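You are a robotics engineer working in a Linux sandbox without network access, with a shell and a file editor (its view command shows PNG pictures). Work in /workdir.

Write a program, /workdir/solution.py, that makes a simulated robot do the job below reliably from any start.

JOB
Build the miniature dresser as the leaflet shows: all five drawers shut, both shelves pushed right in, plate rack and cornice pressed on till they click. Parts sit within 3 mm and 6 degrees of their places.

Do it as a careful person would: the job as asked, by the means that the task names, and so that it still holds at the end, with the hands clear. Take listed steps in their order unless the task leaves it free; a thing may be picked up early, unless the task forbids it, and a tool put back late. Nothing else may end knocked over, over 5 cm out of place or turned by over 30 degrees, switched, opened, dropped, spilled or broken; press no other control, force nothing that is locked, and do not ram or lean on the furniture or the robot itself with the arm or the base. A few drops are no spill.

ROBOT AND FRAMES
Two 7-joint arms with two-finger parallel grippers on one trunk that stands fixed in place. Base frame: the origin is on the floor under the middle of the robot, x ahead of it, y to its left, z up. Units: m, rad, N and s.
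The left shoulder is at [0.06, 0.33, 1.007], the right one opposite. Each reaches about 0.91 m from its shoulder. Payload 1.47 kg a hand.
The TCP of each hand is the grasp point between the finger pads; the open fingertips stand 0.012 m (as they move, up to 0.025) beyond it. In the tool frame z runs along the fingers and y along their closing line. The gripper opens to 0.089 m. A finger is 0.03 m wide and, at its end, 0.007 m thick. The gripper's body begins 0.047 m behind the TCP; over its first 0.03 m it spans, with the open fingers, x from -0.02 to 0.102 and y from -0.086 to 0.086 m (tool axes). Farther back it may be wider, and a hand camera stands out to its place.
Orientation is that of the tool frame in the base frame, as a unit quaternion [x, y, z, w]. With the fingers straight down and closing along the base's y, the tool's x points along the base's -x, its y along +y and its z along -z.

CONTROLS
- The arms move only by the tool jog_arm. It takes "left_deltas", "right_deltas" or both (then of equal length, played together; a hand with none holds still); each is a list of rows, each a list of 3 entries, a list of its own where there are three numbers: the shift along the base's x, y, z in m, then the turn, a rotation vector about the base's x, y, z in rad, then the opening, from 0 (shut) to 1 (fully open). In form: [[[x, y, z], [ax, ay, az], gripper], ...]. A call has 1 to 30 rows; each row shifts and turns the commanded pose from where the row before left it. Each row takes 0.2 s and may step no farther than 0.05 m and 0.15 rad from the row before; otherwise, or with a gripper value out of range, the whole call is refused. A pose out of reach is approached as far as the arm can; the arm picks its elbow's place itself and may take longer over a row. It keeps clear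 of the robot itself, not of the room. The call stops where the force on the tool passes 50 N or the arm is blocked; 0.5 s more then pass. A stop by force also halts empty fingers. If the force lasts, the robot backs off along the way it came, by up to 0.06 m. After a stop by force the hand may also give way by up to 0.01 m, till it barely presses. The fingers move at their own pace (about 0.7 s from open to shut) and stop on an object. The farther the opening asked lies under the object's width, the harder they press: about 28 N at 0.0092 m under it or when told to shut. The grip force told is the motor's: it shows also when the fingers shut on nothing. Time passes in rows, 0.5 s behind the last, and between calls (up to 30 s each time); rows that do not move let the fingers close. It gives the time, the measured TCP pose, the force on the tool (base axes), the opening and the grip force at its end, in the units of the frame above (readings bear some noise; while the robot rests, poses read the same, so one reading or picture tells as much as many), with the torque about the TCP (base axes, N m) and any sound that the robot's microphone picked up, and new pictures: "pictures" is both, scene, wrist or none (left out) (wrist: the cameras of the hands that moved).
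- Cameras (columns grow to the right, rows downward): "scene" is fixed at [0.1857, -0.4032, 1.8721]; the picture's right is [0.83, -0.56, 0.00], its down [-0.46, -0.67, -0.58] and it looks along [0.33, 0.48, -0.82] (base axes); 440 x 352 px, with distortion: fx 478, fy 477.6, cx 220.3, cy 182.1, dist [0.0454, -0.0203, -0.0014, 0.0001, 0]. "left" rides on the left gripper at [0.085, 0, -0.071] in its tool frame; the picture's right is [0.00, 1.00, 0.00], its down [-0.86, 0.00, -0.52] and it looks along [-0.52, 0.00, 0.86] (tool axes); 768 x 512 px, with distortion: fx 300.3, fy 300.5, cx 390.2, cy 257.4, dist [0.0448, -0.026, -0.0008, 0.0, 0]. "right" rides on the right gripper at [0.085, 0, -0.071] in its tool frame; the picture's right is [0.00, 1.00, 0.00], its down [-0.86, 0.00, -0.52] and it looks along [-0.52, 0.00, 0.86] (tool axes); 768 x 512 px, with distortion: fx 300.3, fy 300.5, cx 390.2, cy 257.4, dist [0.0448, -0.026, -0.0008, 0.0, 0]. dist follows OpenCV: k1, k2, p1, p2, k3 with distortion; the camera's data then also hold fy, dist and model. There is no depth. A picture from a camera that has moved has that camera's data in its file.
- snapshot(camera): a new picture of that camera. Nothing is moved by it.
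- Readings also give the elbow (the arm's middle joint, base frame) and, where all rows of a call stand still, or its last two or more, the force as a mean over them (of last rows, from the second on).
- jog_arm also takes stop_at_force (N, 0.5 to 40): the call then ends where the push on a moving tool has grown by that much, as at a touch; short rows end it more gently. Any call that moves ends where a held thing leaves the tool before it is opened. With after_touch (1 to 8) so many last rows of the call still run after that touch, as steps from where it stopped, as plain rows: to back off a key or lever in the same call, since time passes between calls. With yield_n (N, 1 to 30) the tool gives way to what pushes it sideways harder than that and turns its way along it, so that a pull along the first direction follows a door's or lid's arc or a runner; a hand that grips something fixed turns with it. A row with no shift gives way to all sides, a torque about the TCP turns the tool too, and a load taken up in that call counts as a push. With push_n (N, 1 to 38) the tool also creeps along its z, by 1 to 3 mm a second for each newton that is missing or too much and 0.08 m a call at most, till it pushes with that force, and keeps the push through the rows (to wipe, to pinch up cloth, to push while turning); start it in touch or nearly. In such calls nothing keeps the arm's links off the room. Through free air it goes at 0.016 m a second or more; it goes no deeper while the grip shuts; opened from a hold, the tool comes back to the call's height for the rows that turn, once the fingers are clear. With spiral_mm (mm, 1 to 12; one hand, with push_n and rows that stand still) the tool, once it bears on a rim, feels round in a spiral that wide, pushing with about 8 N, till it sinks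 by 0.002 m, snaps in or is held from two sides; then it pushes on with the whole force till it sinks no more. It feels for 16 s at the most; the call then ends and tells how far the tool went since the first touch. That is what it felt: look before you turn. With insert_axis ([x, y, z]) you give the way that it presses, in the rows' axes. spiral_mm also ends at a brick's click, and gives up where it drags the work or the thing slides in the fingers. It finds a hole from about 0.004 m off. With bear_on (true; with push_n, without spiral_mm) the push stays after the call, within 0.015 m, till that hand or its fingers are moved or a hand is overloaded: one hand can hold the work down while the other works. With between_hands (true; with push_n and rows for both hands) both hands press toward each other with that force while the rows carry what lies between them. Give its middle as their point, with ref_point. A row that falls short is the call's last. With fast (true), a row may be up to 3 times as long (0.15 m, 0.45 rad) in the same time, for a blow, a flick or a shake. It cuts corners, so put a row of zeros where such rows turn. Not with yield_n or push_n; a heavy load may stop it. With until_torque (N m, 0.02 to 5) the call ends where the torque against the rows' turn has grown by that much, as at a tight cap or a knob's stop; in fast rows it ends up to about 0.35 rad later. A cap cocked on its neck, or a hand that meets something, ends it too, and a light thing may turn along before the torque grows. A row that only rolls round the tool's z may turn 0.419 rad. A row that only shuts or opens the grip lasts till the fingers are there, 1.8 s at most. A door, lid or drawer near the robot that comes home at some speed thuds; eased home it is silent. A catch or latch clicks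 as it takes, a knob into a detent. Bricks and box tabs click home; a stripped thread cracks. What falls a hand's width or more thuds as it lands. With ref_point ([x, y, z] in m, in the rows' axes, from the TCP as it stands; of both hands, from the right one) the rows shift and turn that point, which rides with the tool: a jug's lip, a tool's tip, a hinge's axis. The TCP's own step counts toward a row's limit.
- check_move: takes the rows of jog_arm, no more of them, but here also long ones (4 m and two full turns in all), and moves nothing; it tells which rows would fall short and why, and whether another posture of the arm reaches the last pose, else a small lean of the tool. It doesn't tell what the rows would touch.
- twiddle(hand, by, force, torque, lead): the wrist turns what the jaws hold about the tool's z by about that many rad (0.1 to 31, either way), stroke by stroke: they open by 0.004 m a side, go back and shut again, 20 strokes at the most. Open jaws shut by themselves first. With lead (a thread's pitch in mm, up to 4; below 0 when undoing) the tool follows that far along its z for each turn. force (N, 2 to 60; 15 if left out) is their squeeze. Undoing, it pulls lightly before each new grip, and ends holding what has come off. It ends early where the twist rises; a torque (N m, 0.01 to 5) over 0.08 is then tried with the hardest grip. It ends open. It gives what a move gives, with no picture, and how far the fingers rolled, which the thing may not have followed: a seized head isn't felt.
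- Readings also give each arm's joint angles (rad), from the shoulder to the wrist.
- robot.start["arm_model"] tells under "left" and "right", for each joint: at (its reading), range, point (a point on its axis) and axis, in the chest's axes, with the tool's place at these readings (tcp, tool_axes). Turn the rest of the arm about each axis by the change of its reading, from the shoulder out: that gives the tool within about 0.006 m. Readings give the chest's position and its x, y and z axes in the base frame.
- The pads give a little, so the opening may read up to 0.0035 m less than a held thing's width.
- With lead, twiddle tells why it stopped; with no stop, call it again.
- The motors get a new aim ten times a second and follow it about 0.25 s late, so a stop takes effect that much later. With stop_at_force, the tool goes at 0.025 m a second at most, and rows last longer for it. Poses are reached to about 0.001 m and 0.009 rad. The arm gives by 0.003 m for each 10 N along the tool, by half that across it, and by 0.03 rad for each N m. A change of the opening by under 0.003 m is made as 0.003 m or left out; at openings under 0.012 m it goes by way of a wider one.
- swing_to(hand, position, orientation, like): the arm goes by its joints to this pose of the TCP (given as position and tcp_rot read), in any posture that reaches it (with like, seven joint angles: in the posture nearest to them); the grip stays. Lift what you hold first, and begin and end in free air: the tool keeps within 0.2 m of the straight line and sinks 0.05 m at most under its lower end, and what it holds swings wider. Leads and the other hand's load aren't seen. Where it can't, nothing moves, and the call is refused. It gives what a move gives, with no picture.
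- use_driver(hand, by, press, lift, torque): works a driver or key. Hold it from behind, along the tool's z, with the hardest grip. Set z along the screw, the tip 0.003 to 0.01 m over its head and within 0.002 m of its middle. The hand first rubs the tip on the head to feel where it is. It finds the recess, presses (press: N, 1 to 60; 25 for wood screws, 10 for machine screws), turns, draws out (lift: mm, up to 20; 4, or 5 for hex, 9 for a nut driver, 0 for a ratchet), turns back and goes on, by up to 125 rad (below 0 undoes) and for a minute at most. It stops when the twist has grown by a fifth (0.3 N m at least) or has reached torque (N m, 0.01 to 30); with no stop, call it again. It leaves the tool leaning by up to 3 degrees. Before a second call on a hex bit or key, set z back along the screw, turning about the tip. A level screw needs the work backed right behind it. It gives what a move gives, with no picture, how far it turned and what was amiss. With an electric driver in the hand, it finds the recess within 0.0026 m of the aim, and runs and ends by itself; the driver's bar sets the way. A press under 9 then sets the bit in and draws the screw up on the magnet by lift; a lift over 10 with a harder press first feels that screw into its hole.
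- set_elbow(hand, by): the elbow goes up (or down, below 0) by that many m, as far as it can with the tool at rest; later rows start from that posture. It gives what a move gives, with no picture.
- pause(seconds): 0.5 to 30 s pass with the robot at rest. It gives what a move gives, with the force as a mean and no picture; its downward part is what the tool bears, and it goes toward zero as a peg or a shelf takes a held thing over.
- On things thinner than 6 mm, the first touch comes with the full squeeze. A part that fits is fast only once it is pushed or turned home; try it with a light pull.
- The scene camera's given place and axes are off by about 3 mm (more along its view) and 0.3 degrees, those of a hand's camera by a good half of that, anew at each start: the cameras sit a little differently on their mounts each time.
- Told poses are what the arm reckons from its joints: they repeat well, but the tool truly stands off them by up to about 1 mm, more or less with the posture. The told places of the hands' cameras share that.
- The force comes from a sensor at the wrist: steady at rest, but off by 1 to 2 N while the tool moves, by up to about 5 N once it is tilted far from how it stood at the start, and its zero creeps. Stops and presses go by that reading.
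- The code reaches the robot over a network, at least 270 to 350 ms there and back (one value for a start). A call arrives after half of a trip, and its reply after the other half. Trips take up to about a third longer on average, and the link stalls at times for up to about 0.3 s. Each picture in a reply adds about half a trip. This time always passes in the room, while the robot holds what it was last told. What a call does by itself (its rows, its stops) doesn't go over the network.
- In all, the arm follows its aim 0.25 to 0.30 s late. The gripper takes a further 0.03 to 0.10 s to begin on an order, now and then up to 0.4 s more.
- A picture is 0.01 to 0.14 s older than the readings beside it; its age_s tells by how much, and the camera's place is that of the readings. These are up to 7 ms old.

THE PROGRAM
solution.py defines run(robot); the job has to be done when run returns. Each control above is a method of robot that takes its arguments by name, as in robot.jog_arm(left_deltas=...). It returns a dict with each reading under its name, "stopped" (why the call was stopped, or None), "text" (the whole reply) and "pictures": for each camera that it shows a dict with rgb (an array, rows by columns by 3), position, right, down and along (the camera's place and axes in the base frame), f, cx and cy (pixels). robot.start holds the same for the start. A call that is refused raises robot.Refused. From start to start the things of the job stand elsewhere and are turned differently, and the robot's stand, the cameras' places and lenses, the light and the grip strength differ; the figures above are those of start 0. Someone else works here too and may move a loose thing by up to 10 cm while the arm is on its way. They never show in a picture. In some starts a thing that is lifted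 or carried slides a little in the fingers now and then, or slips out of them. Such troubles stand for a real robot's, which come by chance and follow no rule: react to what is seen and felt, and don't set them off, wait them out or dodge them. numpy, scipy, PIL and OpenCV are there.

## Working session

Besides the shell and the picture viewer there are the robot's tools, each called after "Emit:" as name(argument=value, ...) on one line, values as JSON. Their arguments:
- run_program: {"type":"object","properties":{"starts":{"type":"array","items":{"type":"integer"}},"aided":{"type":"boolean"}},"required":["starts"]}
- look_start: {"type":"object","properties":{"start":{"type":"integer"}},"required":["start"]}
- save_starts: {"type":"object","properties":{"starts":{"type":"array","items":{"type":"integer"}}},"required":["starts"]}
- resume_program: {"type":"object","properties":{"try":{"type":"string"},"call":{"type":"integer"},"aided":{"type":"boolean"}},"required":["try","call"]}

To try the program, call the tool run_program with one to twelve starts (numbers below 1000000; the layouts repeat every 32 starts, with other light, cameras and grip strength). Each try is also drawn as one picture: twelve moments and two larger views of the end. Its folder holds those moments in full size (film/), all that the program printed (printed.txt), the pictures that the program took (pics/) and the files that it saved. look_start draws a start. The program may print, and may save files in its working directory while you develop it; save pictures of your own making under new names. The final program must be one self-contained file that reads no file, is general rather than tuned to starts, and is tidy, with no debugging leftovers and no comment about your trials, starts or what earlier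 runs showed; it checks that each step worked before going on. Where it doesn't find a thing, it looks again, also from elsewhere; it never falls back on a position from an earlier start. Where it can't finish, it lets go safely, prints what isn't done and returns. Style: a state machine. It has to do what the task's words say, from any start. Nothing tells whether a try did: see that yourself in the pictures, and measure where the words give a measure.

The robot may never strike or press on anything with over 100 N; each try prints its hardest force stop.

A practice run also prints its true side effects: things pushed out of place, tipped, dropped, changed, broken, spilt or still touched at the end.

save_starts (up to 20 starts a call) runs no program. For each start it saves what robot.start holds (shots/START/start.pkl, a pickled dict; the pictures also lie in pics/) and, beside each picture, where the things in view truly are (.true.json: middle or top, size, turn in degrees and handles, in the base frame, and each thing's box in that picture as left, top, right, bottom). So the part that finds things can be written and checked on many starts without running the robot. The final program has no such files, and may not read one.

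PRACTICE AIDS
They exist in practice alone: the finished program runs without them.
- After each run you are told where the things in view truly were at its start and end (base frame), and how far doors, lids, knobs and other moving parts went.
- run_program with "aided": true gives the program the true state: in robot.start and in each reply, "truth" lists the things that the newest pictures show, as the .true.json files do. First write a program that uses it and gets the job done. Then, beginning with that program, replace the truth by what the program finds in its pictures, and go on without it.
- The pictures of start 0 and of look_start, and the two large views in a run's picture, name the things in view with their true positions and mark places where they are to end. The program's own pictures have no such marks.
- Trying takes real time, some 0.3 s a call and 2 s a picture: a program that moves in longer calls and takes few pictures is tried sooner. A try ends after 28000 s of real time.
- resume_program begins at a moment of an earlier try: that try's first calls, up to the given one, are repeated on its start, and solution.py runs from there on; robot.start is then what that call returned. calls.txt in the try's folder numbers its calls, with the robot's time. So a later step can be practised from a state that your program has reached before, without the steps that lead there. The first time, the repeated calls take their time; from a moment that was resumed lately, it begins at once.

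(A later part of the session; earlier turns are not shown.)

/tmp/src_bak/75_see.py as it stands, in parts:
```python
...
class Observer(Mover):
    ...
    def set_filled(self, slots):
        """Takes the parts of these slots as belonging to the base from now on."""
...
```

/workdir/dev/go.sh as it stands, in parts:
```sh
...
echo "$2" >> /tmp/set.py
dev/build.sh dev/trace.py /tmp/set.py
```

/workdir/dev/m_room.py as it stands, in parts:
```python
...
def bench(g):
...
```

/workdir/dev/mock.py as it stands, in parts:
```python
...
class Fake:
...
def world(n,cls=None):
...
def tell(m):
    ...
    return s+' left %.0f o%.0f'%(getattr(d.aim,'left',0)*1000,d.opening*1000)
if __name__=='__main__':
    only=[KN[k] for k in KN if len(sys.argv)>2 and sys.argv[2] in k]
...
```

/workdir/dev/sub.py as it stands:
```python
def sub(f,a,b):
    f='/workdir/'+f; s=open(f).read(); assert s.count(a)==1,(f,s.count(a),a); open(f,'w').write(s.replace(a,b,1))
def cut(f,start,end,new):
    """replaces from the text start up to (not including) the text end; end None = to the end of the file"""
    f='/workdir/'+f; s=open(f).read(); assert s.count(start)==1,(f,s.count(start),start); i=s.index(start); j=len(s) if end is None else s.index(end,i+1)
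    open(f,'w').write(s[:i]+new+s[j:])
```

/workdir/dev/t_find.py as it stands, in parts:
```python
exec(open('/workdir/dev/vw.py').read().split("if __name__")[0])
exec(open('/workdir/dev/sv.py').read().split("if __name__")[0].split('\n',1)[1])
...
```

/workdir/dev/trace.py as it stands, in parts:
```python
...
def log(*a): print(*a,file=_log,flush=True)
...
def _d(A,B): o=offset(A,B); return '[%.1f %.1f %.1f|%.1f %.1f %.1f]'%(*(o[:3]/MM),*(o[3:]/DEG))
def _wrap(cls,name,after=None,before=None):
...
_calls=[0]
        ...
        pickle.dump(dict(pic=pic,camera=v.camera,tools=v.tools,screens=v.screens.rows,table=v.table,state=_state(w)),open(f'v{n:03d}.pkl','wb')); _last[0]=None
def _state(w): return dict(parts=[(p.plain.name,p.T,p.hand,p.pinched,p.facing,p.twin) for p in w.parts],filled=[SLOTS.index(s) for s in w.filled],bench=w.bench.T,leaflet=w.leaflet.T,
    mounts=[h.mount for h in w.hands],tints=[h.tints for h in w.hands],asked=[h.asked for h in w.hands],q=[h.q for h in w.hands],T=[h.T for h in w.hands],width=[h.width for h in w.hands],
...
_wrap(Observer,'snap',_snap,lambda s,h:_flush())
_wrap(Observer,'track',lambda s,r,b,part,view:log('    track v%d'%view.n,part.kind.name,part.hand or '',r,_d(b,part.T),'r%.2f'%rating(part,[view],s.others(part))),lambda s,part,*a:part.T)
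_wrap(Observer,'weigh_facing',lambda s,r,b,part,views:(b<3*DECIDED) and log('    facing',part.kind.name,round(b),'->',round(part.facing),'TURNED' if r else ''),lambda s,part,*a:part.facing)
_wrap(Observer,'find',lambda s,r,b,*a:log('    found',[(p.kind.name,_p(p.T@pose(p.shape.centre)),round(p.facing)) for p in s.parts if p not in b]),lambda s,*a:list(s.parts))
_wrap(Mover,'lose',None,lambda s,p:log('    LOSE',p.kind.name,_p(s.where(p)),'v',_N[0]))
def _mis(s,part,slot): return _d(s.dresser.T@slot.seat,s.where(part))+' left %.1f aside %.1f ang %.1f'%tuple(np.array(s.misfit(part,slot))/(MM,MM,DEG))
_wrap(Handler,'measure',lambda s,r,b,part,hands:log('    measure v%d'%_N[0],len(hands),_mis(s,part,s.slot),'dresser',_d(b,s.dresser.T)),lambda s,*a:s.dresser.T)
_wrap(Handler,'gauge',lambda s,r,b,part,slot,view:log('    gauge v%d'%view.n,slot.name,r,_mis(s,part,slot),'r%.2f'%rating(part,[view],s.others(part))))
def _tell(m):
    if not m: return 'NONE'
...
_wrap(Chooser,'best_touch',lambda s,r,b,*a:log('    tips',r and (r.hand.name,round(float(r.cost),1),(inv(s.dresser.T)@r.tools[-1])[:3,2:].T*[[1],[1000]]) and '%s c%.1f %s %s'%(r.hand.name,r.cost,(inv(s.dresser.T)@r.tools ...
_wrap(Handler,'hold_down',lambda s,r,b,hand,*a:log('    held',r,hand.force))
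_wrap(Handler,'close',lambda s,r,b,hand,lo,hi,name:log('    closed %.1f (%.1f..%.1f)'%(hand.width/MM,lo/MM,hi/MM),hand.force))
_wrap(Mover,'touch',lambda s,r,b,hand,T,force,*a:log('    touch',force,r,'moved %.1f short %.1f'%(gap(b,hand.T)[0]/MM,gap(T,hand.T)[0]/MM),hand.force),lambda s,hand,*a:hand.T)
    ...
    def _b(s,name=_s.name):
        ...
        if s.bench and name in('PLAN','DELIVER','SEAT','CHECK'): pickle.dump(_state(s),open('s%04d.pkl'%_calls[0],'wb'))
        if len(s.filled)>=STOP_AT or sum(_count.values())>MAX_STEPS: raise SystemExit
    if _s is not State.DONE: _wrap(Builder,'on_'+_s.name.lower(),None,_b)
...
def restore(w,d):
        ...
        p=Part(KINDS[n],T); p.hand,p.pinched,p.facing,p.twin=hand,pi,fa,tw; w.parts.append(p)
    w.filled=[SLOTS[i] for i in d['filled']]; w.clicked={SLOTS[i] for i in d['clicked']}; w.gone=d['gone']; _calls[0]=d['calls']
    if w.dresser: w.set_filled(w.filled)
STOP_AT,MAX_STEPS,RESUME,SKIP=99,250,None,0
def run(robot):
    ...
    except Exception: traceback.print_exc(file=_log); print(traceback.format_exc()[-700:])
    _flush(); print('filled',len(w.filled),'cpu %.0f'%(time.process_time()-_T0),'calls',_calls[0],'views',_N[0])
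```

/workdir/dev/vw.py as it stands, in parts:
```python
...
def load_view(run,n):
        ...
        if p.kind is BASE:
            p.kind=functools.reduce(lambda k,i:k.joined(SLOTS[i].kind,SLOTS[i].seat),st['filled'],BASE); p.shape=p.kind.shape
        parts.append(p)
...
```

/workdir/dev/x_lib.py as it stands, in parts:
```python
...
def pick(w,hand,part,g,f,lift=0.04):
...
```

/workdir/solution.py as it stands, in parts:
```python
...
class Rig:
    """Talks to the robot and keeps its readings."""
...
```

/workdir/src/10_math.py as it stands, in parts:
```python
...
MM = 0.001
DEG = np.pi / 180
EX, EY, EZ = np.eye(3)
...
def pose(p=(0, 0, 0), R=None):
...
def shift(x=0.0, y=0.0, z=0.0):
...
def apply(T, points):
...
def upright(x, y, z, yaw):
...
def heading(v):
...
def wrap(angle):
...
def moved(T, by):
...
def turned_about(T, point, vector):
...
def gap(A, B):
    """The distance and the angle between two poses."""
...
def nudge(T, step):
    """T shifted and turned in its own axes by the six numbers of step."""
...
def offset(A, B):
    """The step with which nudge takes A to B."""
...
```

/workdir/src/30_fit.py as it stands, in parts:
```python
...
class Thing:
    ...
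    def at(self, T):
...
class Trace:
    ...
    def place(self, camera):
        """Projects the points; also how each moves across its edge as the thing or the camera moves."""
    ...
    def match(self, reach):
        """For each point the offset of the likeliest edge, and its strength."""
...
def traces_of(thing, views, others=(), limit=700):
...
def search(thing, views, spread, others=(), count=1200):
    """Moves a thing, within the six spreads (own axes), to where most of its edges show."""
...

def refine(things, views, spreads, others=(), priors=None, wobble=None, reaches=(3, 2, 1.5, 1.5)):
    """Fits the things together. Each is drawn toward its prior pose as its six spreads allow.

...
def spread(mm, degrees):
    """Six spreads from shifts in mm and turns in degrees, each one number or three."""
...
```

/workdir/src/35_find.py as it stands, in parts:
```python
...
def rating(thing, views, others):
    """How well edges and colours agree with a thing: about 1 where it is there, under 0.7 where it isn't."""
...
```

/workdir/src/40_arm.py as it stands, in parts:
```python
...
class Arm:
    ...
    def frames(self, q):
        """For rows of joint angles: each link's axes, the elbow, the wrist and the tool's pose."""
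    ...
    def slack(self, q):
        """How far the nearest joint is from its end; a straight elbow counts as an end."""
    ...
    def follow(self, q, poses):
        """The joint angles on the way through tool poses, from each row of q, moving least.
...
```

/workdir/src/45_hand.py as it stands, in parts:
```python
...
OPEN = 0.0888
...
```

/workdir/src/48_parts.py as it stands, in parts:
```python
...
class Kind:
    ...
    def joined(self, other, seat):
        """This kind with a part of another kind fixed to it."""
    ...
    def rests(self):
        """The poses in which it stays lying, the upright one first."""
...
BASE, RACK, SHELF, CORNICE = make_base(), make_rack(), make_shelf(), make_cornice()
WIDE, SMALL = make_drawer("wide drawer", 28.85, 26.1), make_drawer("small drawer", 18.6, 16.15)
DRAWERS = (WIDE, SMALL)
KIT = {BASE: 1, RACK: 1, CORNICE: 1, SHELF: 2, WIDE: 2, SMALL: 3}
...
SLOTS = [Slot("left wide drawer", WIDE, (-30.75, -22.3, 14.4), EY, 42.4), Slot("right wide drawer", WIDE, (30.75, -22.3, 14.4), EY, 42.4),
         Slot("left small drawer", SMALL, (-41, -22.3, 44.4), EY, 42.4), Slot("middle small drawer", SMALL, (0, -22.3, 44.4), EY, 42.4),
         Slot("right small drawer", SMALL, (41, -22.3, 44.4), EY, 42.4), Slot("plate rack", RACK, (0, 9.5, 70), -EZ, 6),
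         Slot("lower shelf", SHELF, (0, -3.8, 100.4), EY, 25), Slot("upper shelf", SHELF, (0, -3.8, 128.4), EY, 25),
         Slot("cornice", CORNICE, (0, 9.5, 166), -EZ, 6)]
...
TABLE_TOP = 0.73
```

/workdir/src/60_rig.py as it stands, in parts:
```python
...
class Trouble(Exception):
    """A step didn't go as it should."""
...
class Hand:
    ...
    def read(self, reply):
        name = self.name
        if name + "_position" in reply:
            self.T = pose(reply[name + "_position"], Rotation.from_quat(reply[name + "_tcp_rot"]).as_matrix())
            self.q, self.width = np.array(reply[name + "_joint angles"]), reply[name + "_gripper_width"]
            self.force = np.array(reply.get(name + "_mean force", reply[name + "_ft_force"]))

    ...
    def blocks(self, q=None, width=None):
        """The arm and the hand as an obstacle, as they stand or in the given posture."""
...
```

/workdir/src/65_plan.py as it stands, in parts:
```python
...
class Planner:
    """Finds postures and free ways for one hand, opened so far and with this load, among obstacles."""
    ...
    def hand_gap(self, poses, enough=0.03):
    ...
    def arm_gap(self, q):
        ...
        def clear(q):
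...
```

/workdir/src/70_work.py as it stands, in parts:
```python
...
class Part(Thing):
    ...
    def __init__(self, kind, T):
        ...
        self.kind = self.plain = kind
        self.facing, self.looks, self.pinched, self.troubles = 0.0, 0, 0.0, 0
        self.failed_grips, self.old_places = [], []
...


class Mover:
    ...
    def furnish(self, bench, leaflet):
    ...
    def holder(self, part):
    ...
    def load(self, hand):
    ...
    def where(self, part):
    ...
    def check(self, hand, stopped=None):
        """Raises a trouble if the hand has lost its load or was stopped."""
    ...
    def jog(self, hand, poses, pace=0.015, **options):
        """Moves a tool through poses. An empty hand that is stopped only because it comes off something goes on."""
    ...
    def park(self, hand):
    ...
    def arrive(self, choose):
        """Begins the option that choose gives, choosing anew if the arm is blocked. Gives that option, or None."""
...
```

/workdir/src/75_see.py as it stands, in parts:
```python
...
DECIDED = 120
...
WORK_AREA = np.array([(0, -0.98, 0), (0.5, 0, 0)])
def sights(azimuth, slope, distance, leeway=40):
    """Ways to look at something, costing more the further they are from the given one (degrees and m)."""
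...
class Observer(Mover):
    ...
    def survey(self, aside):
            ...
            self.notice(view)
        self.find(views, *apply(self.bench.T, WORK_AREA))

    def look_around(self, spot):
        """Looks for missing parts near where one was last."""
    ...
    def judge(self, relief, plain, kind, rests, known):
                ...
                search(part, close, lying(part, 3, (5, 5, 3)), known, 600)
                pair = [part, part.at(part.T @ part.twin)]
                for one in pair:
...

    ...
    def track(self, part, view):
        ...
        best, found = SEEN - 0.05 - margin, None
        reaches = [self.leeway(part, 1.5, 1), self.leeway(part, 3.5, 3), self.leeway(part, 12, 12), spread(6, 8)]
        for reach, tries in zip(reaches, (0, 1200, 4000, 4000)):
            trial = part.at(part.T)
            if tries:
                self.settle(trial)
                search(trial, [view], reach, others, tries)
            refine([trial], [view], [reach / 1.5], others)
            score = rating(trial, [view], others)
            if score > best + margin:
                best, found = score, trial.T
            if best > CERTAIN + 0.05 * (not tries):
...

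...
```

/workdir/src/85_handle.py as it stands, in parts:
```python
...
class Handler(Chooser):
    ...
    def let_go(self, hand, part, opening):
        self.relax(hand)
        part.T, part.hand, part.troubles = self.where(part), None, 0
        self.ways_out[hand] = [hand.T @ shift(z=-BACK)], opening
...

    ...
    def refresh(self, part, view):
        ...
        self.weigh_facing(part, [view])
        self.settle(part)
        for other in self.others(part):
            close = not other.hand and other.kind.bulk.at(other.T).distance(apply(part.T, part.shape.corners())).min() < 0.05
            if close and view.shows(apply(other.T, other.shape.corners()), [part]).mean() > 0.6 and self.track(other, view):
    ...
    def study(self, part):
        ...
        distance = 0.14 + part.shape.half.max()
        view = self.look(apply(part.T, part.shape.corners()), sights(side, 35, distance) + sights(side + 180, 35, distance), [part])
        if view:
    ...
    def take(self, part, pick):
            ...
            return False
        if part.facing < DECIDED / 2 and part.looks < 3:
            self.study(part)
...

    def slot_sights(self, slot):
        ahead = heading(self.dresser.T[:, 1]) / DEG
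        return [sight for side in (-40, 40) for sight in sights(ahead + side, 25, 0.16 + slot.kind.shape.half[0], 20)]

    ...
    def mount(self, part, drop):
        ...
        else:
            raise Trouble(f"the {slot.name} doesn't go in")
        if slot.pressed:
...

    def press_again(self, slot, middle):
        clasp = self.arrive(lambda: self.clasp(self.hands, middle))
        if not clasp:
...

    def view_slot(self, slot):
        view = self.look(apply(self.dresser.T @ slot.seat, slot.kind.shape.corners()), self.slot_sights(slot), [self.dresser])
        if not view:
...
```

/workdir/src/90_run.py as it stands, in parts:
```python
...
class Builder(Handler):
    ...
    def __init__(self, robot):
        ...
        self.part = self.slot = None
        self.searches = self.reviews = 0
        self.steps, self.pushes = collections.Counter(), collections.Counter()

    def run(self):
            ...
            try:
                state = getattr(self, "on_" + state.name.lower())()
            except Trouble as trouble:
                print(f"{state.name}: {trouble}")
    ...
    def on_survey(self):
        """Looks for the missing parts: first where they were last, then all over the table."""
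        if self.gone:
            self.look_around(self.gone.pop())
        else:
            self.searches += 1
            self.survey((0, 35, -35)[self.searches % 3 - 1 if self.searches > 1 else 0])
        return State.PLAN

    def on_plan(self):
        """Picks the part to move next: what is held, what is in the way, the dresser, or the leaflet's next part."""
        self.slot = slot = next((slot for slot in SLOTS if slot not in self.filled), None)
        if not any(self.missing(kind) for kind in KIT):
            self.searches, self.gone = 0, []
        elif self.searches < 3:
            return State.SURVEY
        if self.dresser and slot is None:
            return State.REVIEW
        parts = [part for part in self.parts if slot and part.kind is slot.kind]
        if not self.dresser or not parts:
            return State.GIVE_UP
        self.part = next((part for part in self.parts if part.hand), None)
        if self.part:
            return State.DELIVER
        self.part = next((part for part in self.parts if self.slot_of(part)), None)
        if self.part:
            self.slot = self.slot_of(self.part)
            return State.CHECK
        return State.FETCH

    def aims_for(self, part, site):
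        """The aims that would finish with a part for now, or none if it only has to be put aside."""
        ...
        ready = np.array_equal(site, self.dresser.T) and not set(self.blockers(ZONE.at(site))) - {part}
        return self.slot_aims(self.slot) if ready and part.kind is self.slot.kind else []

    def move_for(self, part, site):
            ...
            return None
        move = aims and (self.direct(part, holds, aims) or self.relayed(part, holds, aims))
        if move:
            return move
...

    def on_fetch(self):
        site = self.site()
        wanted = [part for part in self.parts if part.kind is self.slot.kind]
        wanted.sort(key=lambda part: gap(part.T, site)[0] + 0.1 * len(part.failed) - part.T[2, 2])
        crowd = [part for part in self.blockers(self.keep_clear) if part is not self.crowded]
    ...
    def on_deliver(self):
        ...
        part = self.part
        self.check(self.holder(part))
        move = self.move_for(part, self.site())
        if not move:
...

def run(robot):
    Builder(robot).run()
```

```bash
cd /workdir; cat > /tmp/e4.py <<'EOF'
exec(open('/workdir/dev/sub.py').read())
f='src/75_see.py'
sub(f,'''            self.settle(part)
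        self.gone.clear()
''','''            self.settle(part)
''')
sub(f,'''        self.find(views, *apply(self.bench.T, WORK_AREA))
''','''        self.find(views, *apply(self.bench.T, WORK_AREA))
        self.gone.clear()
''')
sub('src/70_work.py','self.pinched, self.troubles','self.pinched, self.tries')
f='src/85_handle.py'
sub(f,'part.hand, part.troubles =','part.hand, part.tries =')
sub(f,'''    def slot_sights(self, slot):''','''    def slot_sights(self, slot, sides=(-40, 40)):''')
sub(f,'for side in (-40, 40) for sight','for side in sides for sight')
sub(f,'''    def view_slot(self, slot):''','''    def view_slot(self, slot, sides):''')
sub(f,'self.slot_sights(slot), [self.dresser])','self.slot_sights(slot, sides), [self.dresser])')
sub(f,'''    def press_again(self, slot, middle):
        clasp = self.arrive(lambda: self.clasp(self.hands, middle))''','''    def press_again(self, slot):
        clasp = self.arrive(lambda: self.clasp(self.hands))''')
f='src/90_run.py'
sub(f,'''DONE")
''','''DONE")
# How far out of its slot a part may show: at a first look, and at most.
HOME, NEARLY_HOME = 1.3 * MM, 2.2 * MM
''')
sub(f,'''        self.searches = self.reviews = 0
''','''        self.searches, self.setbacks, self.reviewed = 0, 0, False
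''')
sub(f,'''                state = getattr(self, "on_" + state.name.lower())()
''','''                following = getattr(self, "on_" + state.name.lower())()
                self.setbacks *= state in (State.PLAN, State.RECOVER)
                state = following
''')
cut(f,'''        if self.gone:
            self.look_around''','''    def aims_for(''','''        if self.gone:
            self.searches = min(self.searches, 2)
            self.look_around(self.gone.pop())
        else:
            self.searches += 1
            self.survey((0, 35, -35)[(self.searches - 1) % 3])
        return State.PLAN

    def on_plan(self):
        """Turns to the leaflet's next slot, once everything is found and nothing is in hand."""
        self.slot = slot = next((slot for slot in SLOTS if slot not in self.done), None)
        self.part = next((part for part in self.parts if part.hand), None)
        if not any(self.missing(kind) for kind in KIT):
            self.searches, self.gone = 0, []
        elif self.gone or self.searches < 3:
            return State.SURVEY
        if not self.dresser:
            return State.GIVE_UP
        if slot is None:
            return State.REVIEW
        if self.part:
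            return State.DELIVER
        if slot in self.fitted:
            return State.CHECK if self.stands() else State.FETCH
        return State.FETCH if any(part.kind is slot.kind for part in self.parts) else State.GIVE_UP

''')
sub(f,'''if ready and part.kind is self.slot.kind else []''','''if ready and part.kind is self.slot.kind and self.slot not in self.fitted else []''')
sub(f,'''        move = aims and (self.direct(part, holds, aims) or self.relayed(part, holds, aims))
''','''        move = aims and self.direct(part, holds, aims)
        if aims and not move and (part.kind not in DRAWERS or len(part.old_places) > 2):
            move = self.relayed(part, holds, aims)
''')
sub(f,'''    def on_fetch(self):
''','''    def on_fetch(self):
        """Takes up what is in the way, or the dresser if it has to move, or the part for the slot."""
''')
sub(f,'len(part.failed)','len(part.failed_grips)')
cut(f,'''        self.check(self.holder(part))
''','''def run(robot)''','''        part.tries += 1
        self.check(self.holder(part))
        move = part.tries < 9 and self.move_for(part, self.site())
        if not move:
            self.put_down(part)
        elif move.meeting:
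            self.hand_over(part, move)
        elif not move.drop.aim.slot:
            self.set_down(part, move.drop)
        elif self.mount(part, move.drop):
            return State.SEAT if part.kind in DRAWERS else State.CHECK
        return State.PLAN

    def on_seat(self):
        slot = self.slot
        self.pushes[slot] += 1
        if self.pushes[slot] > 7:
            return State.GIVE_UP
        if slot.pressed:
            self.press_again(slot)
        else:
            self.push_home(slot, slot.kind is SHELF or self.pushes[slot] > 2)
        return State.CHECK

    def on_check(self):
        """A part counts as in place when it shows right home and, if it is to click, has been pressed until it did."""
        slot = self.slot
        for sides in ((-40, 40), (0,)):
            view = self.view_slot(slot, sides)
            out = self.gauge(slot, view)
            if out is not None:
                break
        self.fit(slot, out)
        if out is None:
            self.gone.append((self.dresser.T @ slot.out(slot.free))[:3, 3])
            raise Trouble(f"the {slot.name} isn't in its place")
        silent = slot.pressed and slot not in self.clicked and self.pushes[slot] < 2
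        if silent or out > (NEARLY_HOME if self.reviewed or self.pushes[slot] > 1 else HOME):
            return State.SEAT
        for other in [other for other in self.fitted if other not in self.done]:
            if other is slot or (self.reviewed and not other.pressed and (self.gauge(other, view) or 1) < HOME):
                self.fit(other, 0.0)
                self.done.add(other)
        for memory in (self.ghosts, *(hand.shunned for hand in self.hands)):
            memory.clear()
        return State.PLAN

    def on_review(self):
        """Has every slot checked once more, and then clears the hands."""
        if not self.reviewed:
            self.reviewed = True
            self.done.clear()
            return State.PLAN
        for hand in self.hands:
            self.park(hand)
        print("The dresser is built.")
        return State.DONE

    def on_recover(self):
        """Backs the hands out of tight places; after several troubles in a row, well away."""
        self.setbacks += 1
        for part in self.parts:
            part.tries += 2 * bool(part.hand)
        for hand in reversed(list(self.ways_out)):
            self.leave(hand)
        for hand in self.parking if self.setbacks > 2 else ():
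            if hand.T[2, 3] < TABLE_TOP + 0.25:
                self.jog(hand, [moved(hand.T, EZ * 0.03)], 0.008)
            with contextlib.suppress(Blocked):
                self.park(hand)
        return State.PLAN if self.bench else State.GIVE_UP

    def on_give_up(self):
        print("Not done:", ", ".join(slot.name for slot in SLOTS if slot not in self.done) or "clearing the hands")
        for hand in reversed(list(self.ways_out)):
            with contextlib.suppress(Trouble):
                self.leave(hand)
        for hand in self.parking:
            with contextlib.suppress(Trouble):
                if self.load(hand):
                    self.put_down(self.load(hand))
                self.park(hand)
        return State.DONE


''')
# trace
f='dev/trace.py'
sub(f,"filled=[SLOTS.index(s) for s in w.filled]","fitted={SLOTS.index(s):o for s,o in w.fitted.items()},done=[SLOTS.index(s) for s in w.done],truth=w.rig.reply.get('truth')")
cut(f,"_wrap(Observer,'track'","_wrap(Observer,'find'",'''_KN={'dresser base':BASE,'wide dresser drawer':WIDE,'small dresser drawer':SMALL,'plate rack':RACK,'dresser shelf':SHELF,'dresser cornice':CORNICE}
def _tr(s,part):
    T=s.where(part); c=apply(T,part.plain.shape.centre); tt=[t for t in s.rig.reply.get('truth') or [] if _KN.get(t['name']) is part.plain]
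    if not tt: return ''
    t=min(tt,key=lambda t:np.linalg.norm(c-t['centre'])); d=np.linalg.norm(c-t['centre'])/MM; a=wrap(heading(T[:,0])-t['yaw']*DEG)/DEG*(t['tilt']<30); b=np.arccos(np.clip(T[2,2],-1,1))/DEG-t['tilt']
    return ' TRUTH off %.0fmm yaw %.0f tilt %.0f'%(d,a,b) if d>4 or abs(a)>4 or abs(b)>4 else ''
_wrap(Observer,'track',lambda s,r,b,part,view:log('    track v%d'%view.n,part.kind.name,part.hand or '','' if r else 'FAILED',_d(b,part.T),'r%.2f'%rating(part,[view],s.others(part))+_tr(s,part)),lambda s,part,*a:part.T)
_wrap(Observer,'weigh_facing',lambda s,r,b,part,views:(b[0]<3*DECIDED or b[0]!=part.facing) and log('    facing',part.kind.name,round(b[0]),'->',round(part.facing),'TURNED' if gap(b[1],part.T)[1]>1 else ''),lambda s,part,*a:(part.facing,part.T))
''')
sub(f,"round(p.facing)) for p in s.parts if p not in b]","round(p.facing)) for p in s.parts if p not in b]") 
cut(f,"_wrap(Handler,'measure'","def _tell(m)",'''_wrap(Handler,'measure',lambda s,r,b,part,w=None:log('    measure v%d'%_N[0],_mis(s,part,s.slot),'dresser',_d(b,s.dresser.T)),lambda s,*a:s.dresser and s.dresser.T)
_wrap(Handler,'gauge',lambda s,r,b,slot,view:log('    gauge v%d'%view.n,slot.name,r and round(r/MM,1)))
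_wrap(Handler,'bear',lambda s,r,b,hand,f:log('    bear',f,hand.name,'calls',_calls[0]-b[2],'df',hand.force-b[1],'moved',(hand.T-b[0])[:3,3]/MM,'aim',(hand.aim-hand.T)[:3,3]/MM),lambda s,hand,f:(hand.T,hand.force,_calls[0]))
_wrap(Handler,'relax',lambda s,r,b,hand:_calls[0]>b and log('    relax',hand.name,_calls[0]-b,hand.force),lambda s,hand:_calls[0])
_wrap(Handler,'lead_in',lambda s,r,b,*a:log('    lead_in',r,[h.force.round(1).tolist() for h in s.hands]))
_sw=Rig.swing
def _swing(self,hand,q,T=None):
    try: return _sw(self,hand,q,T)
    except Blocked:
        o=self.other(hand); line=np.linspace(hand.q,q,9); P=Planner(hand,o.blocks(),hand.width)
        log('    refused',hand.name,hand.q.round(2).tolist(),q.round(2).tolist(),o.q.round(2).tolist(),'armgap',P.arm_gap(line)*1000//1,'handgap',P.hand_gap(hand.arm.frames(line)[3],0.08)*1000//1); raise
Rig.swing=_swing
''')
sub(f,"_wrap(Handler,'hold_down',lambda s,r,b,hand,*a:log('    held',r,hand.force))\n","")
sub(f,"len(s.filled)>=STOP_AT","len(s.done)>=STOP_AT")
sub(f,"w.filled=[SLOTS[i] for i in d['filled']];","w.done={SLOTS[i] for i in d['done']};")
sub(f,"    if w.dresser: w.set_filled(w.filled)\n","    for i,o in d['fitted'].items(): w.fit(SLOTS[i],o)\n")
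sub(f,"print('filled',len(w.filled)","print('done',len(w.done)")
sub('dev/vw.py',"p.kind=functools.reduce(lambda k,i:k.joined(SLOTS[i].kind,SLOTS[i].seat),st['filled'],BASE)","p.kind=assembled({SLOTS[i]:o for i,o in (st['fitted'] if 'fitted' in st else dict.fromkeys(st['filled'],0)).items()})")
EOF
python3 /tmp/e4.py; cat /tmp/f1.txt /tmp/f2.txt
```

```text
1 51s 10 co 2,0 r0.91 f212 | pl 1,3 r0.84 f4
3 26s 10 co 1,0 r1.06 f14
5 24s 10 co 2,1 r1.07 f72
11 26s 10 !co 2,179 r0.97 f63
23 25s 10 co 1,0 r1.15 f186
28 106s 10 co 1,0 r0.71 f89
```

```bash
cd /workdir; grep -h "facing cornice" runs/016_start*/log.txt | head -30; grep -n "cornice" runs/016_start*/log.txt | grep track | head; cat /tmp/f1.txt /tmp/f2.txt
```

```text
    facing cornice 0 -> 51 
    facing cornice 0 -> 152 TURNED
    facing cornice 152 -> 152 
    facing cornice 152 -> 152 
    facing cornice 152 -> 152 
    facing cornice 152 -> 152 
    facing cornice 0 -> 39 
    facing cornice 0 -> 51 
    facing cornice 0 -> 86 
    facing cornice 0 -> 50 
runs/016_start1/log.txt:35:    track v12 cornice  True [-0.9 0.4 -0.9|-0.0 -0.1 -0.2] r0.99
runs/016_start1/log.txt:38:    track v13 cornice left True [9.5 0.0 -1.7|-0.2 0.4 0.0] r0.99
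runs/016_start1/log.txt:42:    track v14 cornice left True [-1.3 0.1 -0.0|0.2 0.1 -0.0] r0.94
runs/016_start1/log.txt:46:    track v15 cornice  True [-17.5 -0.5 -0.5|-0.2 -0.3 0.0] r1.07
runs/016_start1/log.txt:473:    track v118 cornice  True [-4.7 -2.8 0.2|-0.2 0.1 0.1] r1.03
runs/016_start3/log.txt:27:    track v11 cornice  True [-1.7 -0.4 1.3|-0.1 0.0 -0.1] r1.27
1 51s 10 co 2,0 r0.91 f212 | pl 1,3 r0.84 f4
3 26s 10 co 1,0 r1.06 f14
5 24s 10 co 2,1 r1.07 f72
11 26s 10 !co 2,179 r0.97 f63
13 30s 10 co 1,0 r1.15 f106
23 25s 10 co 1,0 r1.15 f186
28 106s 10 co 1,0 r0.71 f89
30 21s 10 co 1,0 r1.03 f70
```

```bash
cd /workdir; sed -n 30,48p runs/016_start1/log.txt | cut -c1-150; python3 dev/vw.py 16/1 12 13 14 15 -k cornice
```

```text
    track v11 small drawer  True [-1.3 -0.8 -1.2|-0.0 0.0 -0.1] r1.22
    track v11 small drawer  True [0.0 -2.4 1.2|-0.1 0.0 0.3] r1.17
PLAN left wide drawer call 32 t=None cpu 70
FETCH left wide drawer call 32 t=None cpu 70
    move cornice l c3.6 pick 1,34,4.45,0 g[-6. -3. 27.] o50 table (0.737 0.330 0.737 y-135 t0) o50
    track v12 cornice  True [-0.9 0.4 -0.9|-0.0 -0.1 -0.2] r0.99
    facing cornice 152 -> 152 
    closed 34.0 (34.0..34.0) [-0.18  0.31  1.25]
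    track v13 cornice left True [9.5 0.0 -1.7|-0.2 0.4 0.0] r0.99
    facing cornice 152 -> 152 
DELIVER left wide drawer call 41 t=None cpu 77
    move cornice l c3.2 pick - g[-16.  -3.  29.] o44 table (0.737 0.330 0.737 y-135 t0) o50
    track v14 cornice left True [-1.3 0.1 -0.0|0.2 0.1 -0.0] r0.94
    facing cornice 152 -> 152 
    call 46 jog_arm STOP  [] {} [([0.0, 0.4, -0.2], 34.0), ([-0.1, 0.2, -0.1], 88.7)]
    touch 3 True moved 4.8 short 1.6 [ 0.   0.4 -0.2]
    track v15 cornice  True [-17.5 -0.5 -0.5|-0.2 -0.3 0.0] r1.07
    facing cornice 152 -> 152 
PLAN left wide drawer call 49 t=None cpu 79
```

View /workdir/dev/v/a.png

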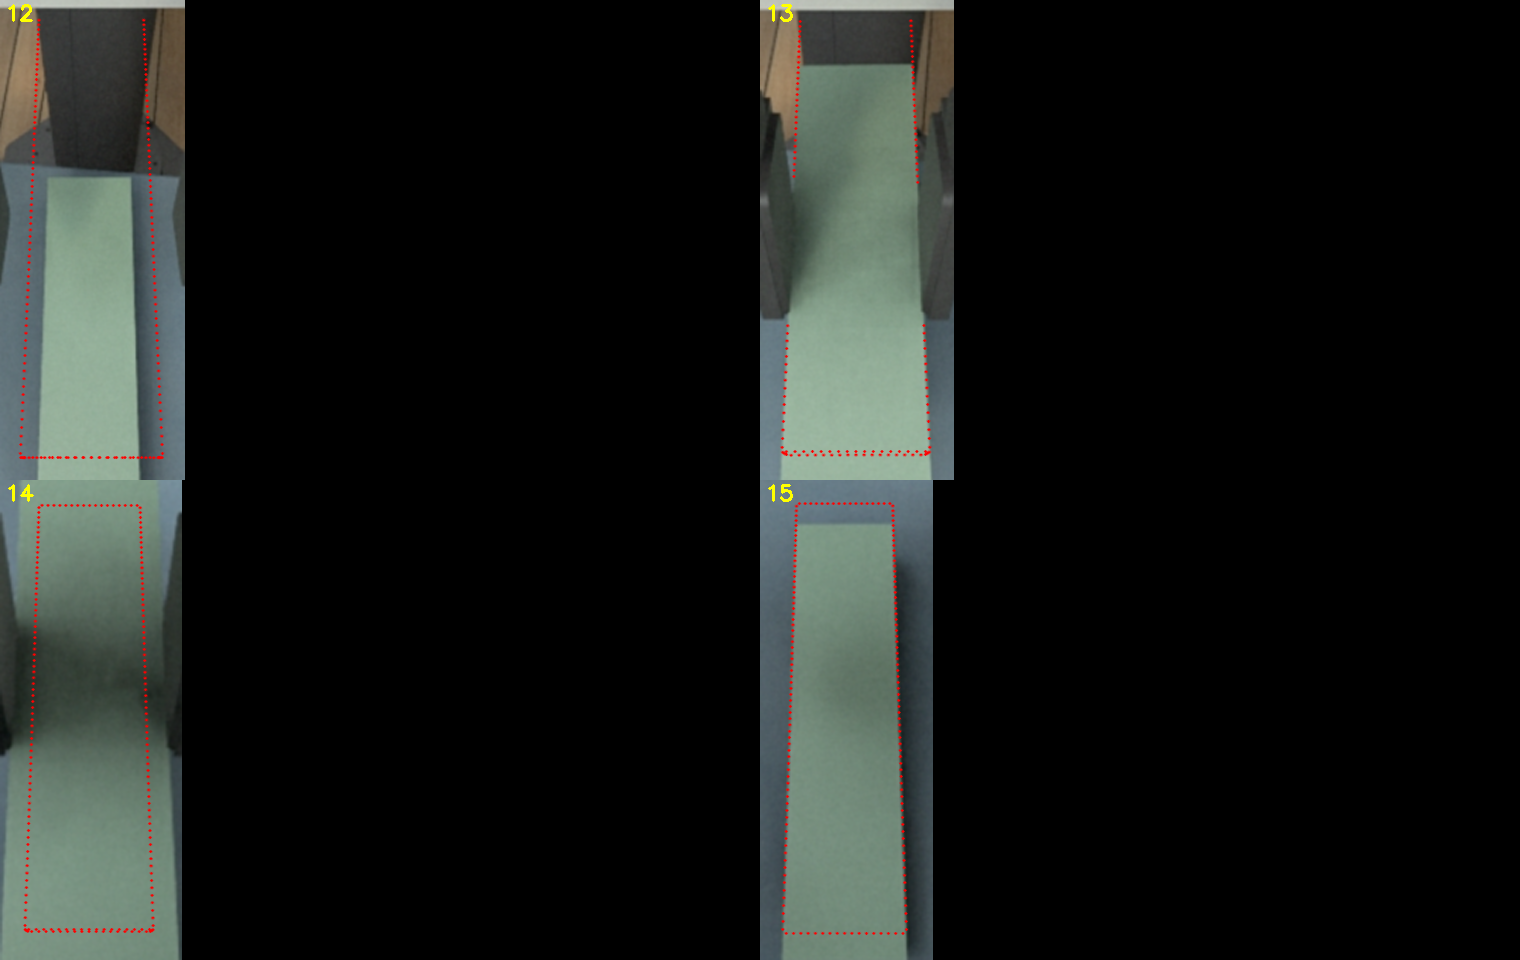

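```bash
cd /workdir; cat > /tmp/t1.py <<'EOF'
exec(open('/workdir/dev/vw.py').read().split("if __name__")[0])
exec(open('/workdir/dev/mock.py').read().split("exec(open('/workdir/dev/core.py').read())")[1].split("if __name__")[0])
w=Observer(Fake(1))
for n in (13,15):
    v,parts,st=load_view('16/1',n); w.furnish(st['bench'],st['leaflet']); w.parts=parts
    p=[q for q in parts if q.kind is CORNICE][0]; T0=p.T
    print(n,[ (x,round(rating(q,[v],w.others(p)),2)) for x in range(-14,15,2) for q in [p.at(nudge(T0,np.array([x*MM,0,0,0,0,0])))] if refine([q],[v],[w.leeway(q,1,1)],w.others(p)) is not None])
    for x in (-14,-9.5,-5,0,5,9):
        p.T=nudge(T0,np.array([x*MM,0,0,0,0,0])); t=time.time(); r=w.track(p,v); print('  ',x,r,offset(T0,p.T)[:3]/MM,round(rating(p,[v],w.others(p)),2),'%.1fs'%(time.time()-t))
EOF
OMP_NUM_THREADS=1 python3 /tmp/t1.py | sed 's/np.float64//g'
```

```text
13 [(-14, (0.97)), (-12, (0.96)), (-10, (0.86)), (-8, (1.02)), (-6, (1.02)), (-4, (1.01)), (-2, (1.03)), (0, (1.02)), (2, (0.9)), (4, (0.89)), (6, (0.89)), (8, (0.88)), (10, (0.87)), (12, (0.85)), (14, (0.84))]
   -14 True [-25.9953   0.0122  -0.0615] 1.24 0.6s
   -9.5 True [-5.2339  0.0419  0.0033] 1.04 1.1s
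   -5 True [-5.2668  0.0001 -0.0062] 1.03 0.8s
   0 True [-0.9736  0.0085  0.014 ] 1.02 0.9s
   5 True [4.9123 0.0062 0.0133] 0.88 0.7s
   9 True [ 8.8727  0.0033 -0.011 ] 0.87 0.9s
15 [(-14, (1.05)), (-12, (1.09)), (-10, (1.23)), (-8, (1.26)), (-6, (1.26)), (-4, (1.11)), (-2, (1.1)), (0, (1.07)), (2, (1.05)), (4, (1.02)), (6, (1.03)), (8, (1.0)), (10, (0.98)), (12, (0.98)), (14, (0.95))]
   -14 True [-7.341   0.0034 -1.3873] 1.26 0.3s
   -9.5 True [-7.7339  0.0057 -1.0229] 1.22 0.2s
   -5 True [-7.3398  0.0029 -1.4099] 1.26 0.3s
   0 True [-7.3463 -0.0009 -1.4478] 1.26 0.5s
   5 True [-7.3357 -0.0155 -1.3936] 1.26 0.4s
   9 True [-7.3529 -0.0078 -1.4852] 1.26 0.5s
```

```bash
cd /workdir; cat > /tmp/e5.py <<'EOF'
exec(open('/workdir/dev/sub.py').read())
f='src/30_fit.py'
sub(f,'''def refine(things''','''def slide(thing, views, others=(), reach=0.03):
    """Moves a long thing along its length, which only its ends can tell, to where most of its edges show."""
    traces, start, scores = traces_of(thing, views, others, 300), thing.T, []
    shifts = np.arange(-reach, reach + 0.1 * MM, 1 * MM)
    for by in shifts:
        thing.T, score = start @ shift(x=by), -20 * abs(by)
        for trace in traces:
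            trace.place(trace.view.camera)
            places, strength = trace.match(3)
            score += (trace.weight * strength * np.exp(-0.5 * (places / 2) ** 2)).sum()
        scores.append(score)
    thing.T = start @ shift(x=shifts[np.argmax(scores)])


def refine(things''')
f='src/75_see.py'
sub(f,'''                pair = [part, part.at''','''                if kind.shape.half[0] > 0.05:
                    slide(part, close, known)
                pair = [part, part.at''')
cut(f,'''        reaches = [self.leeway(part, 1.5, 1)''','''            refine([trial], [view], [reach / 1.5]''','''        reaches = [self.leeway(part, 1.5, 1), self.leeway(part, 3.5, 3), self.leeway(part, 12, 12), spread(6, 8)]
        for reach, tries in zip(reaches, (0, 1200, 4000, 4000)):
            trial = part.at(part.T)
            if tries:
                self.settle(trial)
                search(trial, [view], reach, others, tries)
            if tries and part.plain in (SHELF, CORNICE):
                refine([trial], [view], [reach / 1.5], others, reaches=(3, 2))
                slide(trial, [view], others)
''')
EOF
python3 /tmp/e5.py; OMP_NUM_THREADS=1 python3 /tmp/t1.py | grep -v '^1'; cat /tmp/f1.txt /tmp/f2.txt
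```

```text
   -14 True [-25.9937   0.0593  -0.0432] 1.24 0.5s
   -9.5 True [-26.8132   0.043    0.2065] 1.11 0.5s
   -5 True [-25.9945   0.0283  -0.0546] 1.24 0.5s
   0 True [-25.9954  -0.1125  -0.0985] 1.25 1.9s
   5 True [-25.9938   0.0646  -0.0422] 1.24 0.7s
   9 True [0.59   0.0463 0.0121] 1.01 1.0s
   -14 True [-7.344   0.0022 -1.4289] 1.26 0.5s
   -9.5 True [-7.7339  0.0057 -1.0229] 1.22 0.3s
   -5 True [-7.3331  0.0027 -1.4055] 1.26 0.6s
   0 True [-7.3466 -0.012  -1.4487] 1.26 0.6s
   5 True [-7.3508 -0.0038 -1.4763] 1.26 0.6s
   9 True [-7.3264  0.0025 -1.3658] 1.26 0.5s
1 51s 10 co 2,0 r0.91 f212 | pl 1,3 r0.84 f4
3 26s 10 co 1,0 r1.06 f14
5 24s 10 co 2,1 r1.07 f72
11 26s 10 !co 2,179 r0.97 f63
13 30s 10 co 1,0 r1.15 f106
16/0 24s 10 co 1,0 r1.17 f51
23 25s 10 co 1,0 r1.15 f186
28 106s 10 co 1,0 r0.71 f89
30 21s 10 co 1,0 r1.03 f70
31 33s 10 co 1,0 r0.98 f68
16/3 46s 10 co 1,0 r1.11 f50
```

```bash
cd /workdir; cat > /tmp/e6.py <<'EOF'
exec(open('/workdir/dev/sub.py').read())
f='src/85_handle.py'
sub(f,'part.facing < DECIDED / 2 and','part.facing < DECIDED and')
sub(f,'sights(side, 35, distance) + sights(side + 180, 35, distance)','sights(side, 30, distance) + sights(side + 180, 30, distance)')
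sub(f,'''            raise Trouble(f"the {slot.name} doesn't go in")''','''            part.facing = 0
            raise Trouble(f"the {slot.name} doesn't go in")''')
EOF
python3 /tmp/e6.py
cat > dev/sim.py <<'EOF'
# kinematic dry run of the whole flow with perfect sight: sim.py "[layouts]" [-v]
exec(open('/workdir/dev/mock.py').read().split("if __name__")[0])
import traceback
V='-v' in sys.argv
class Robot:
    class Refused(Exception): pass
    def __init__(s,n): s.start=Fake(n).start; s.t=0; s.calls=0
    def bind(s,w):
        s.w=w; s.q={h.name:h.q.copy() for h in w.hands}; s.T={h.name:h.T.copy() for h in w.hands}; s.wd={h.name:OPEN for h in w.hands}; s.arm={h.name:h.arm for h in w.hands}; s.stop={h.name:0 for h in w.hands}
    def rep(s):
        s.calls+=1; d={'text':'','stopped':None}
        for n in s.q: d.update({n+'_position':s.T[n][:3,3],n+'_tcp_rot':Rotation.from_matrix(s.T[n][:3,:3]).as_quat(),n+'_joint angles':s.q[n],n+'_gripper_width':s.wd[n],n+'_ft_force':np.zeros(3)})
        return d
    def jog_arm(s,left_deltas=None,right_deltas=None,**k):
        n,rows=('left',left_deltas) if left_deltas else ('right',right_deltas); P=[]
        for a,b,g in rows:
            assert np.linalg.norm(a)<=0.05 and np.linalg.norm(b)<=0.15
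            s.T[n]=moved(turned_about(s.T[n],s.T[n][:3,3],b),a); P.append(s.T[n])
        tr,ok=s.arm[n].follow(s.q[n],P); s.q[n]=tr[0,-1]; s.t+=0.2*len(rows)+0.9
        if s.arm[n].slack(s.q[n])[0]<0: print('    joint limit',n,s.q[n].round(2))
        if g>0: s.stop[n]=0
        s.wd[n]=max(g*OPEN,s.stop[n]); return s.rep()
    def swing_to(s,hand,position,orientation,like):
        s.T[hand]=pose(position,Rotation.from_quat(orientation).as_matrix()); s.q[hand]=np.array(like); s.t+=3; return s.rep()
class Dry(Builder):
    def snap(s,hand): s.rig.robot.t+=0.6; return 1
    def track(s,*a): return True
    def weigh_facing(s,*a): pass
    def notice(s,*a): pass
    def refresh(s,*a): return True
    def measure(s,*a): pass
    def bear(s,*a): s.rig.clicks+=1
    def gauge(s,*a): return 1e-4
    def on_orient(s): return State.PLAN
    def lose(s,part): print('    lose',part.kind.name); part.T,part.hand=s.where(part),None; rest=part.kind.rests[0]; part.T=upright(*part.T[:2,3],0.73,heading(part.T[:,0]))@rest
    def close(s,hand,least,most,name): s.rig.robot.stop[hand.name]=least; Builder.close(s,hand,least,most,name)
    def move_for(s,part,site):
        t=time.time(); m=Builder.move_for(s,part,site)
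        if not part.hand: s.notes.append(part.kind.name[:2]+('?' if not m else ('' if m.drop.aim.slot else '>')+m.pick.hand.name[0].upper()+('+' if m.meeting else '')))
        if V: print('  ',s.slot.name,'|',part.kind.name,tell(m) if m and m.pick.slant else m and 'held', '%.0fs'%(time.time()-t),flush=True)
        return m
    def hold_down(s,*a):
        r=Builder.hold_down(s,*a)
        if not r: s.notes.append('NOBRACE')
        return r
    def watch(s,*a):
        r=Builder.watch(s,*a)
        if not r: s.notes.append('NOWATCH')
        return r
    def put_down(s,*a): s.notes.append('DUMP'); Builder.put_down(s,*a)
if __name__=='__main__':
  for n in eval(sys.argv[1]):
    w0=world(n); r=Robot(n); w=Dry(r); r.bind(w); w.furnish(w0.bench.T,w0.leaflet.T); w.parts=w0.parts; w.notes=[]; w.searches=3
    for p in w.parts: p.facing=999
    t=time.time()
    try: w.run()
    except Exception: traceback.print_exc()
    print(n,len(w.done),'cpu %.0f t %.0f'%(time.time()-t,r.t),' '.join(w.notes),flush=True)
EOF
cat /tmp/f1.txt /tmp/f2.txt | tail -n +6 | grep 16/; OMP_NUM_THREADS=1 timeout 560 python3 dev/sim.py "[0]" -v | cut -c1-200
```

```text
16/0 24s 10 co 1,0 r1.17 f51
16/1 55s 10 !co 18,0 r0.73 f151 | !pl 6,180 r0.98 f80
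16/3 46s 10 co 1,0 r1.11 f50
   left wide drawer | base l c1.3 pick[1.0, 51.0, 4.71, 0.0] g[0.0, 0.0, 83.0] o67 left 0 o67 10s
   left wide drawer | base held 0s
   left wide drawer | wide drawer l c7.1 pick[0.0, 58.0, 4.71, 3.14] g[0.0, -7.0, 25.0] o74 left 21 o68 5s
   left wide drawer | wide drawer held 0s
   right wide drawer | wide drawer l c5.4 pick[0.0, 58.0, 4.97, 3.14] g[0.0, -4.0, 33.0] o74 left 21 o74 3s
   right wide drawer | wide drawer held 0s
   left small drawer | small drawer l c6.5 pick[0.0, 37.0, 4.71, 3.14] g[0.0, -2.0, 30.0] o53 left 21 o47 5s
   left small drawer | small drawer held 0s
   middle small drawer | small drawer l c2.3 pick[0.0, 37.0, 4.71, 0.0] g[0.0, 20.0, 30.0] o53 left 0 o53 6s
   middle small drawer | small drawer held 2s
   middle small drawer | small drawer l c6.5 pick[0.0, 37.0, 4.71, 3.14] g[0.0, -2.0, 30.0] o53 left 21 o47 3s
   middle small drawer | small drawer held 0s
   right small drawer | small drawer l c6.3 pick[0.0, 37.0, 4.71, 3.14] g[0.0, -2.0, 30.0] o53 left 21 o53 1s
   right small drawer | small drawer held 0s
   plate rack | plate rack r c2.2 pick[1.0, 28.0, 3.93, 0.0] g[-1.0, 0.0, 103.0] o44 left 0 o44 27s
   plate rack | plate rack held 0s
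   lower shelf | shelf r c1.9 pick[1.0, 24.0, 4.71, 3.14] g[-11.0, 12.0, 21.0] o40 -> l [2.0, 11.0, 1.57, 3.14] g[31.0, -18.0, 6.0] at [ 0.64 -0.15  0.88] c8.1 left 0 o27 12s
   lower shelf | shelf held 5s
   lower shelf | shelf held 0s
DELIVER: the left arm has no free way
   lower shelf | shelf held 0s
   upper shelf | shelf r c2.8 pick[1.0, 24.0, 4.71, 0.0] g[-11.0, 12.0, 21.0] o40 -> l [2.0, 11.0, 1.57, 3.14] g[31.0, -18.0, 6.0] at [ 0.58 -0.05  0.88] c7.7 left 6 o21 8s
   upper shelf | shelf held 6s
   upper shelf | shelf held 0s
   cornice | cornice l c1.3 pick[1.0, 34.0, 4.71, 0.0] g[0.0, -3.0, 31.0] o50 left 0 o50 8s
   cornice | cornice held 0s
The dresser is built.
0 9 cpu 157 t 717 ba>L wiL wiL smL sm>L smL smL plR shR+ shR+ coL
```

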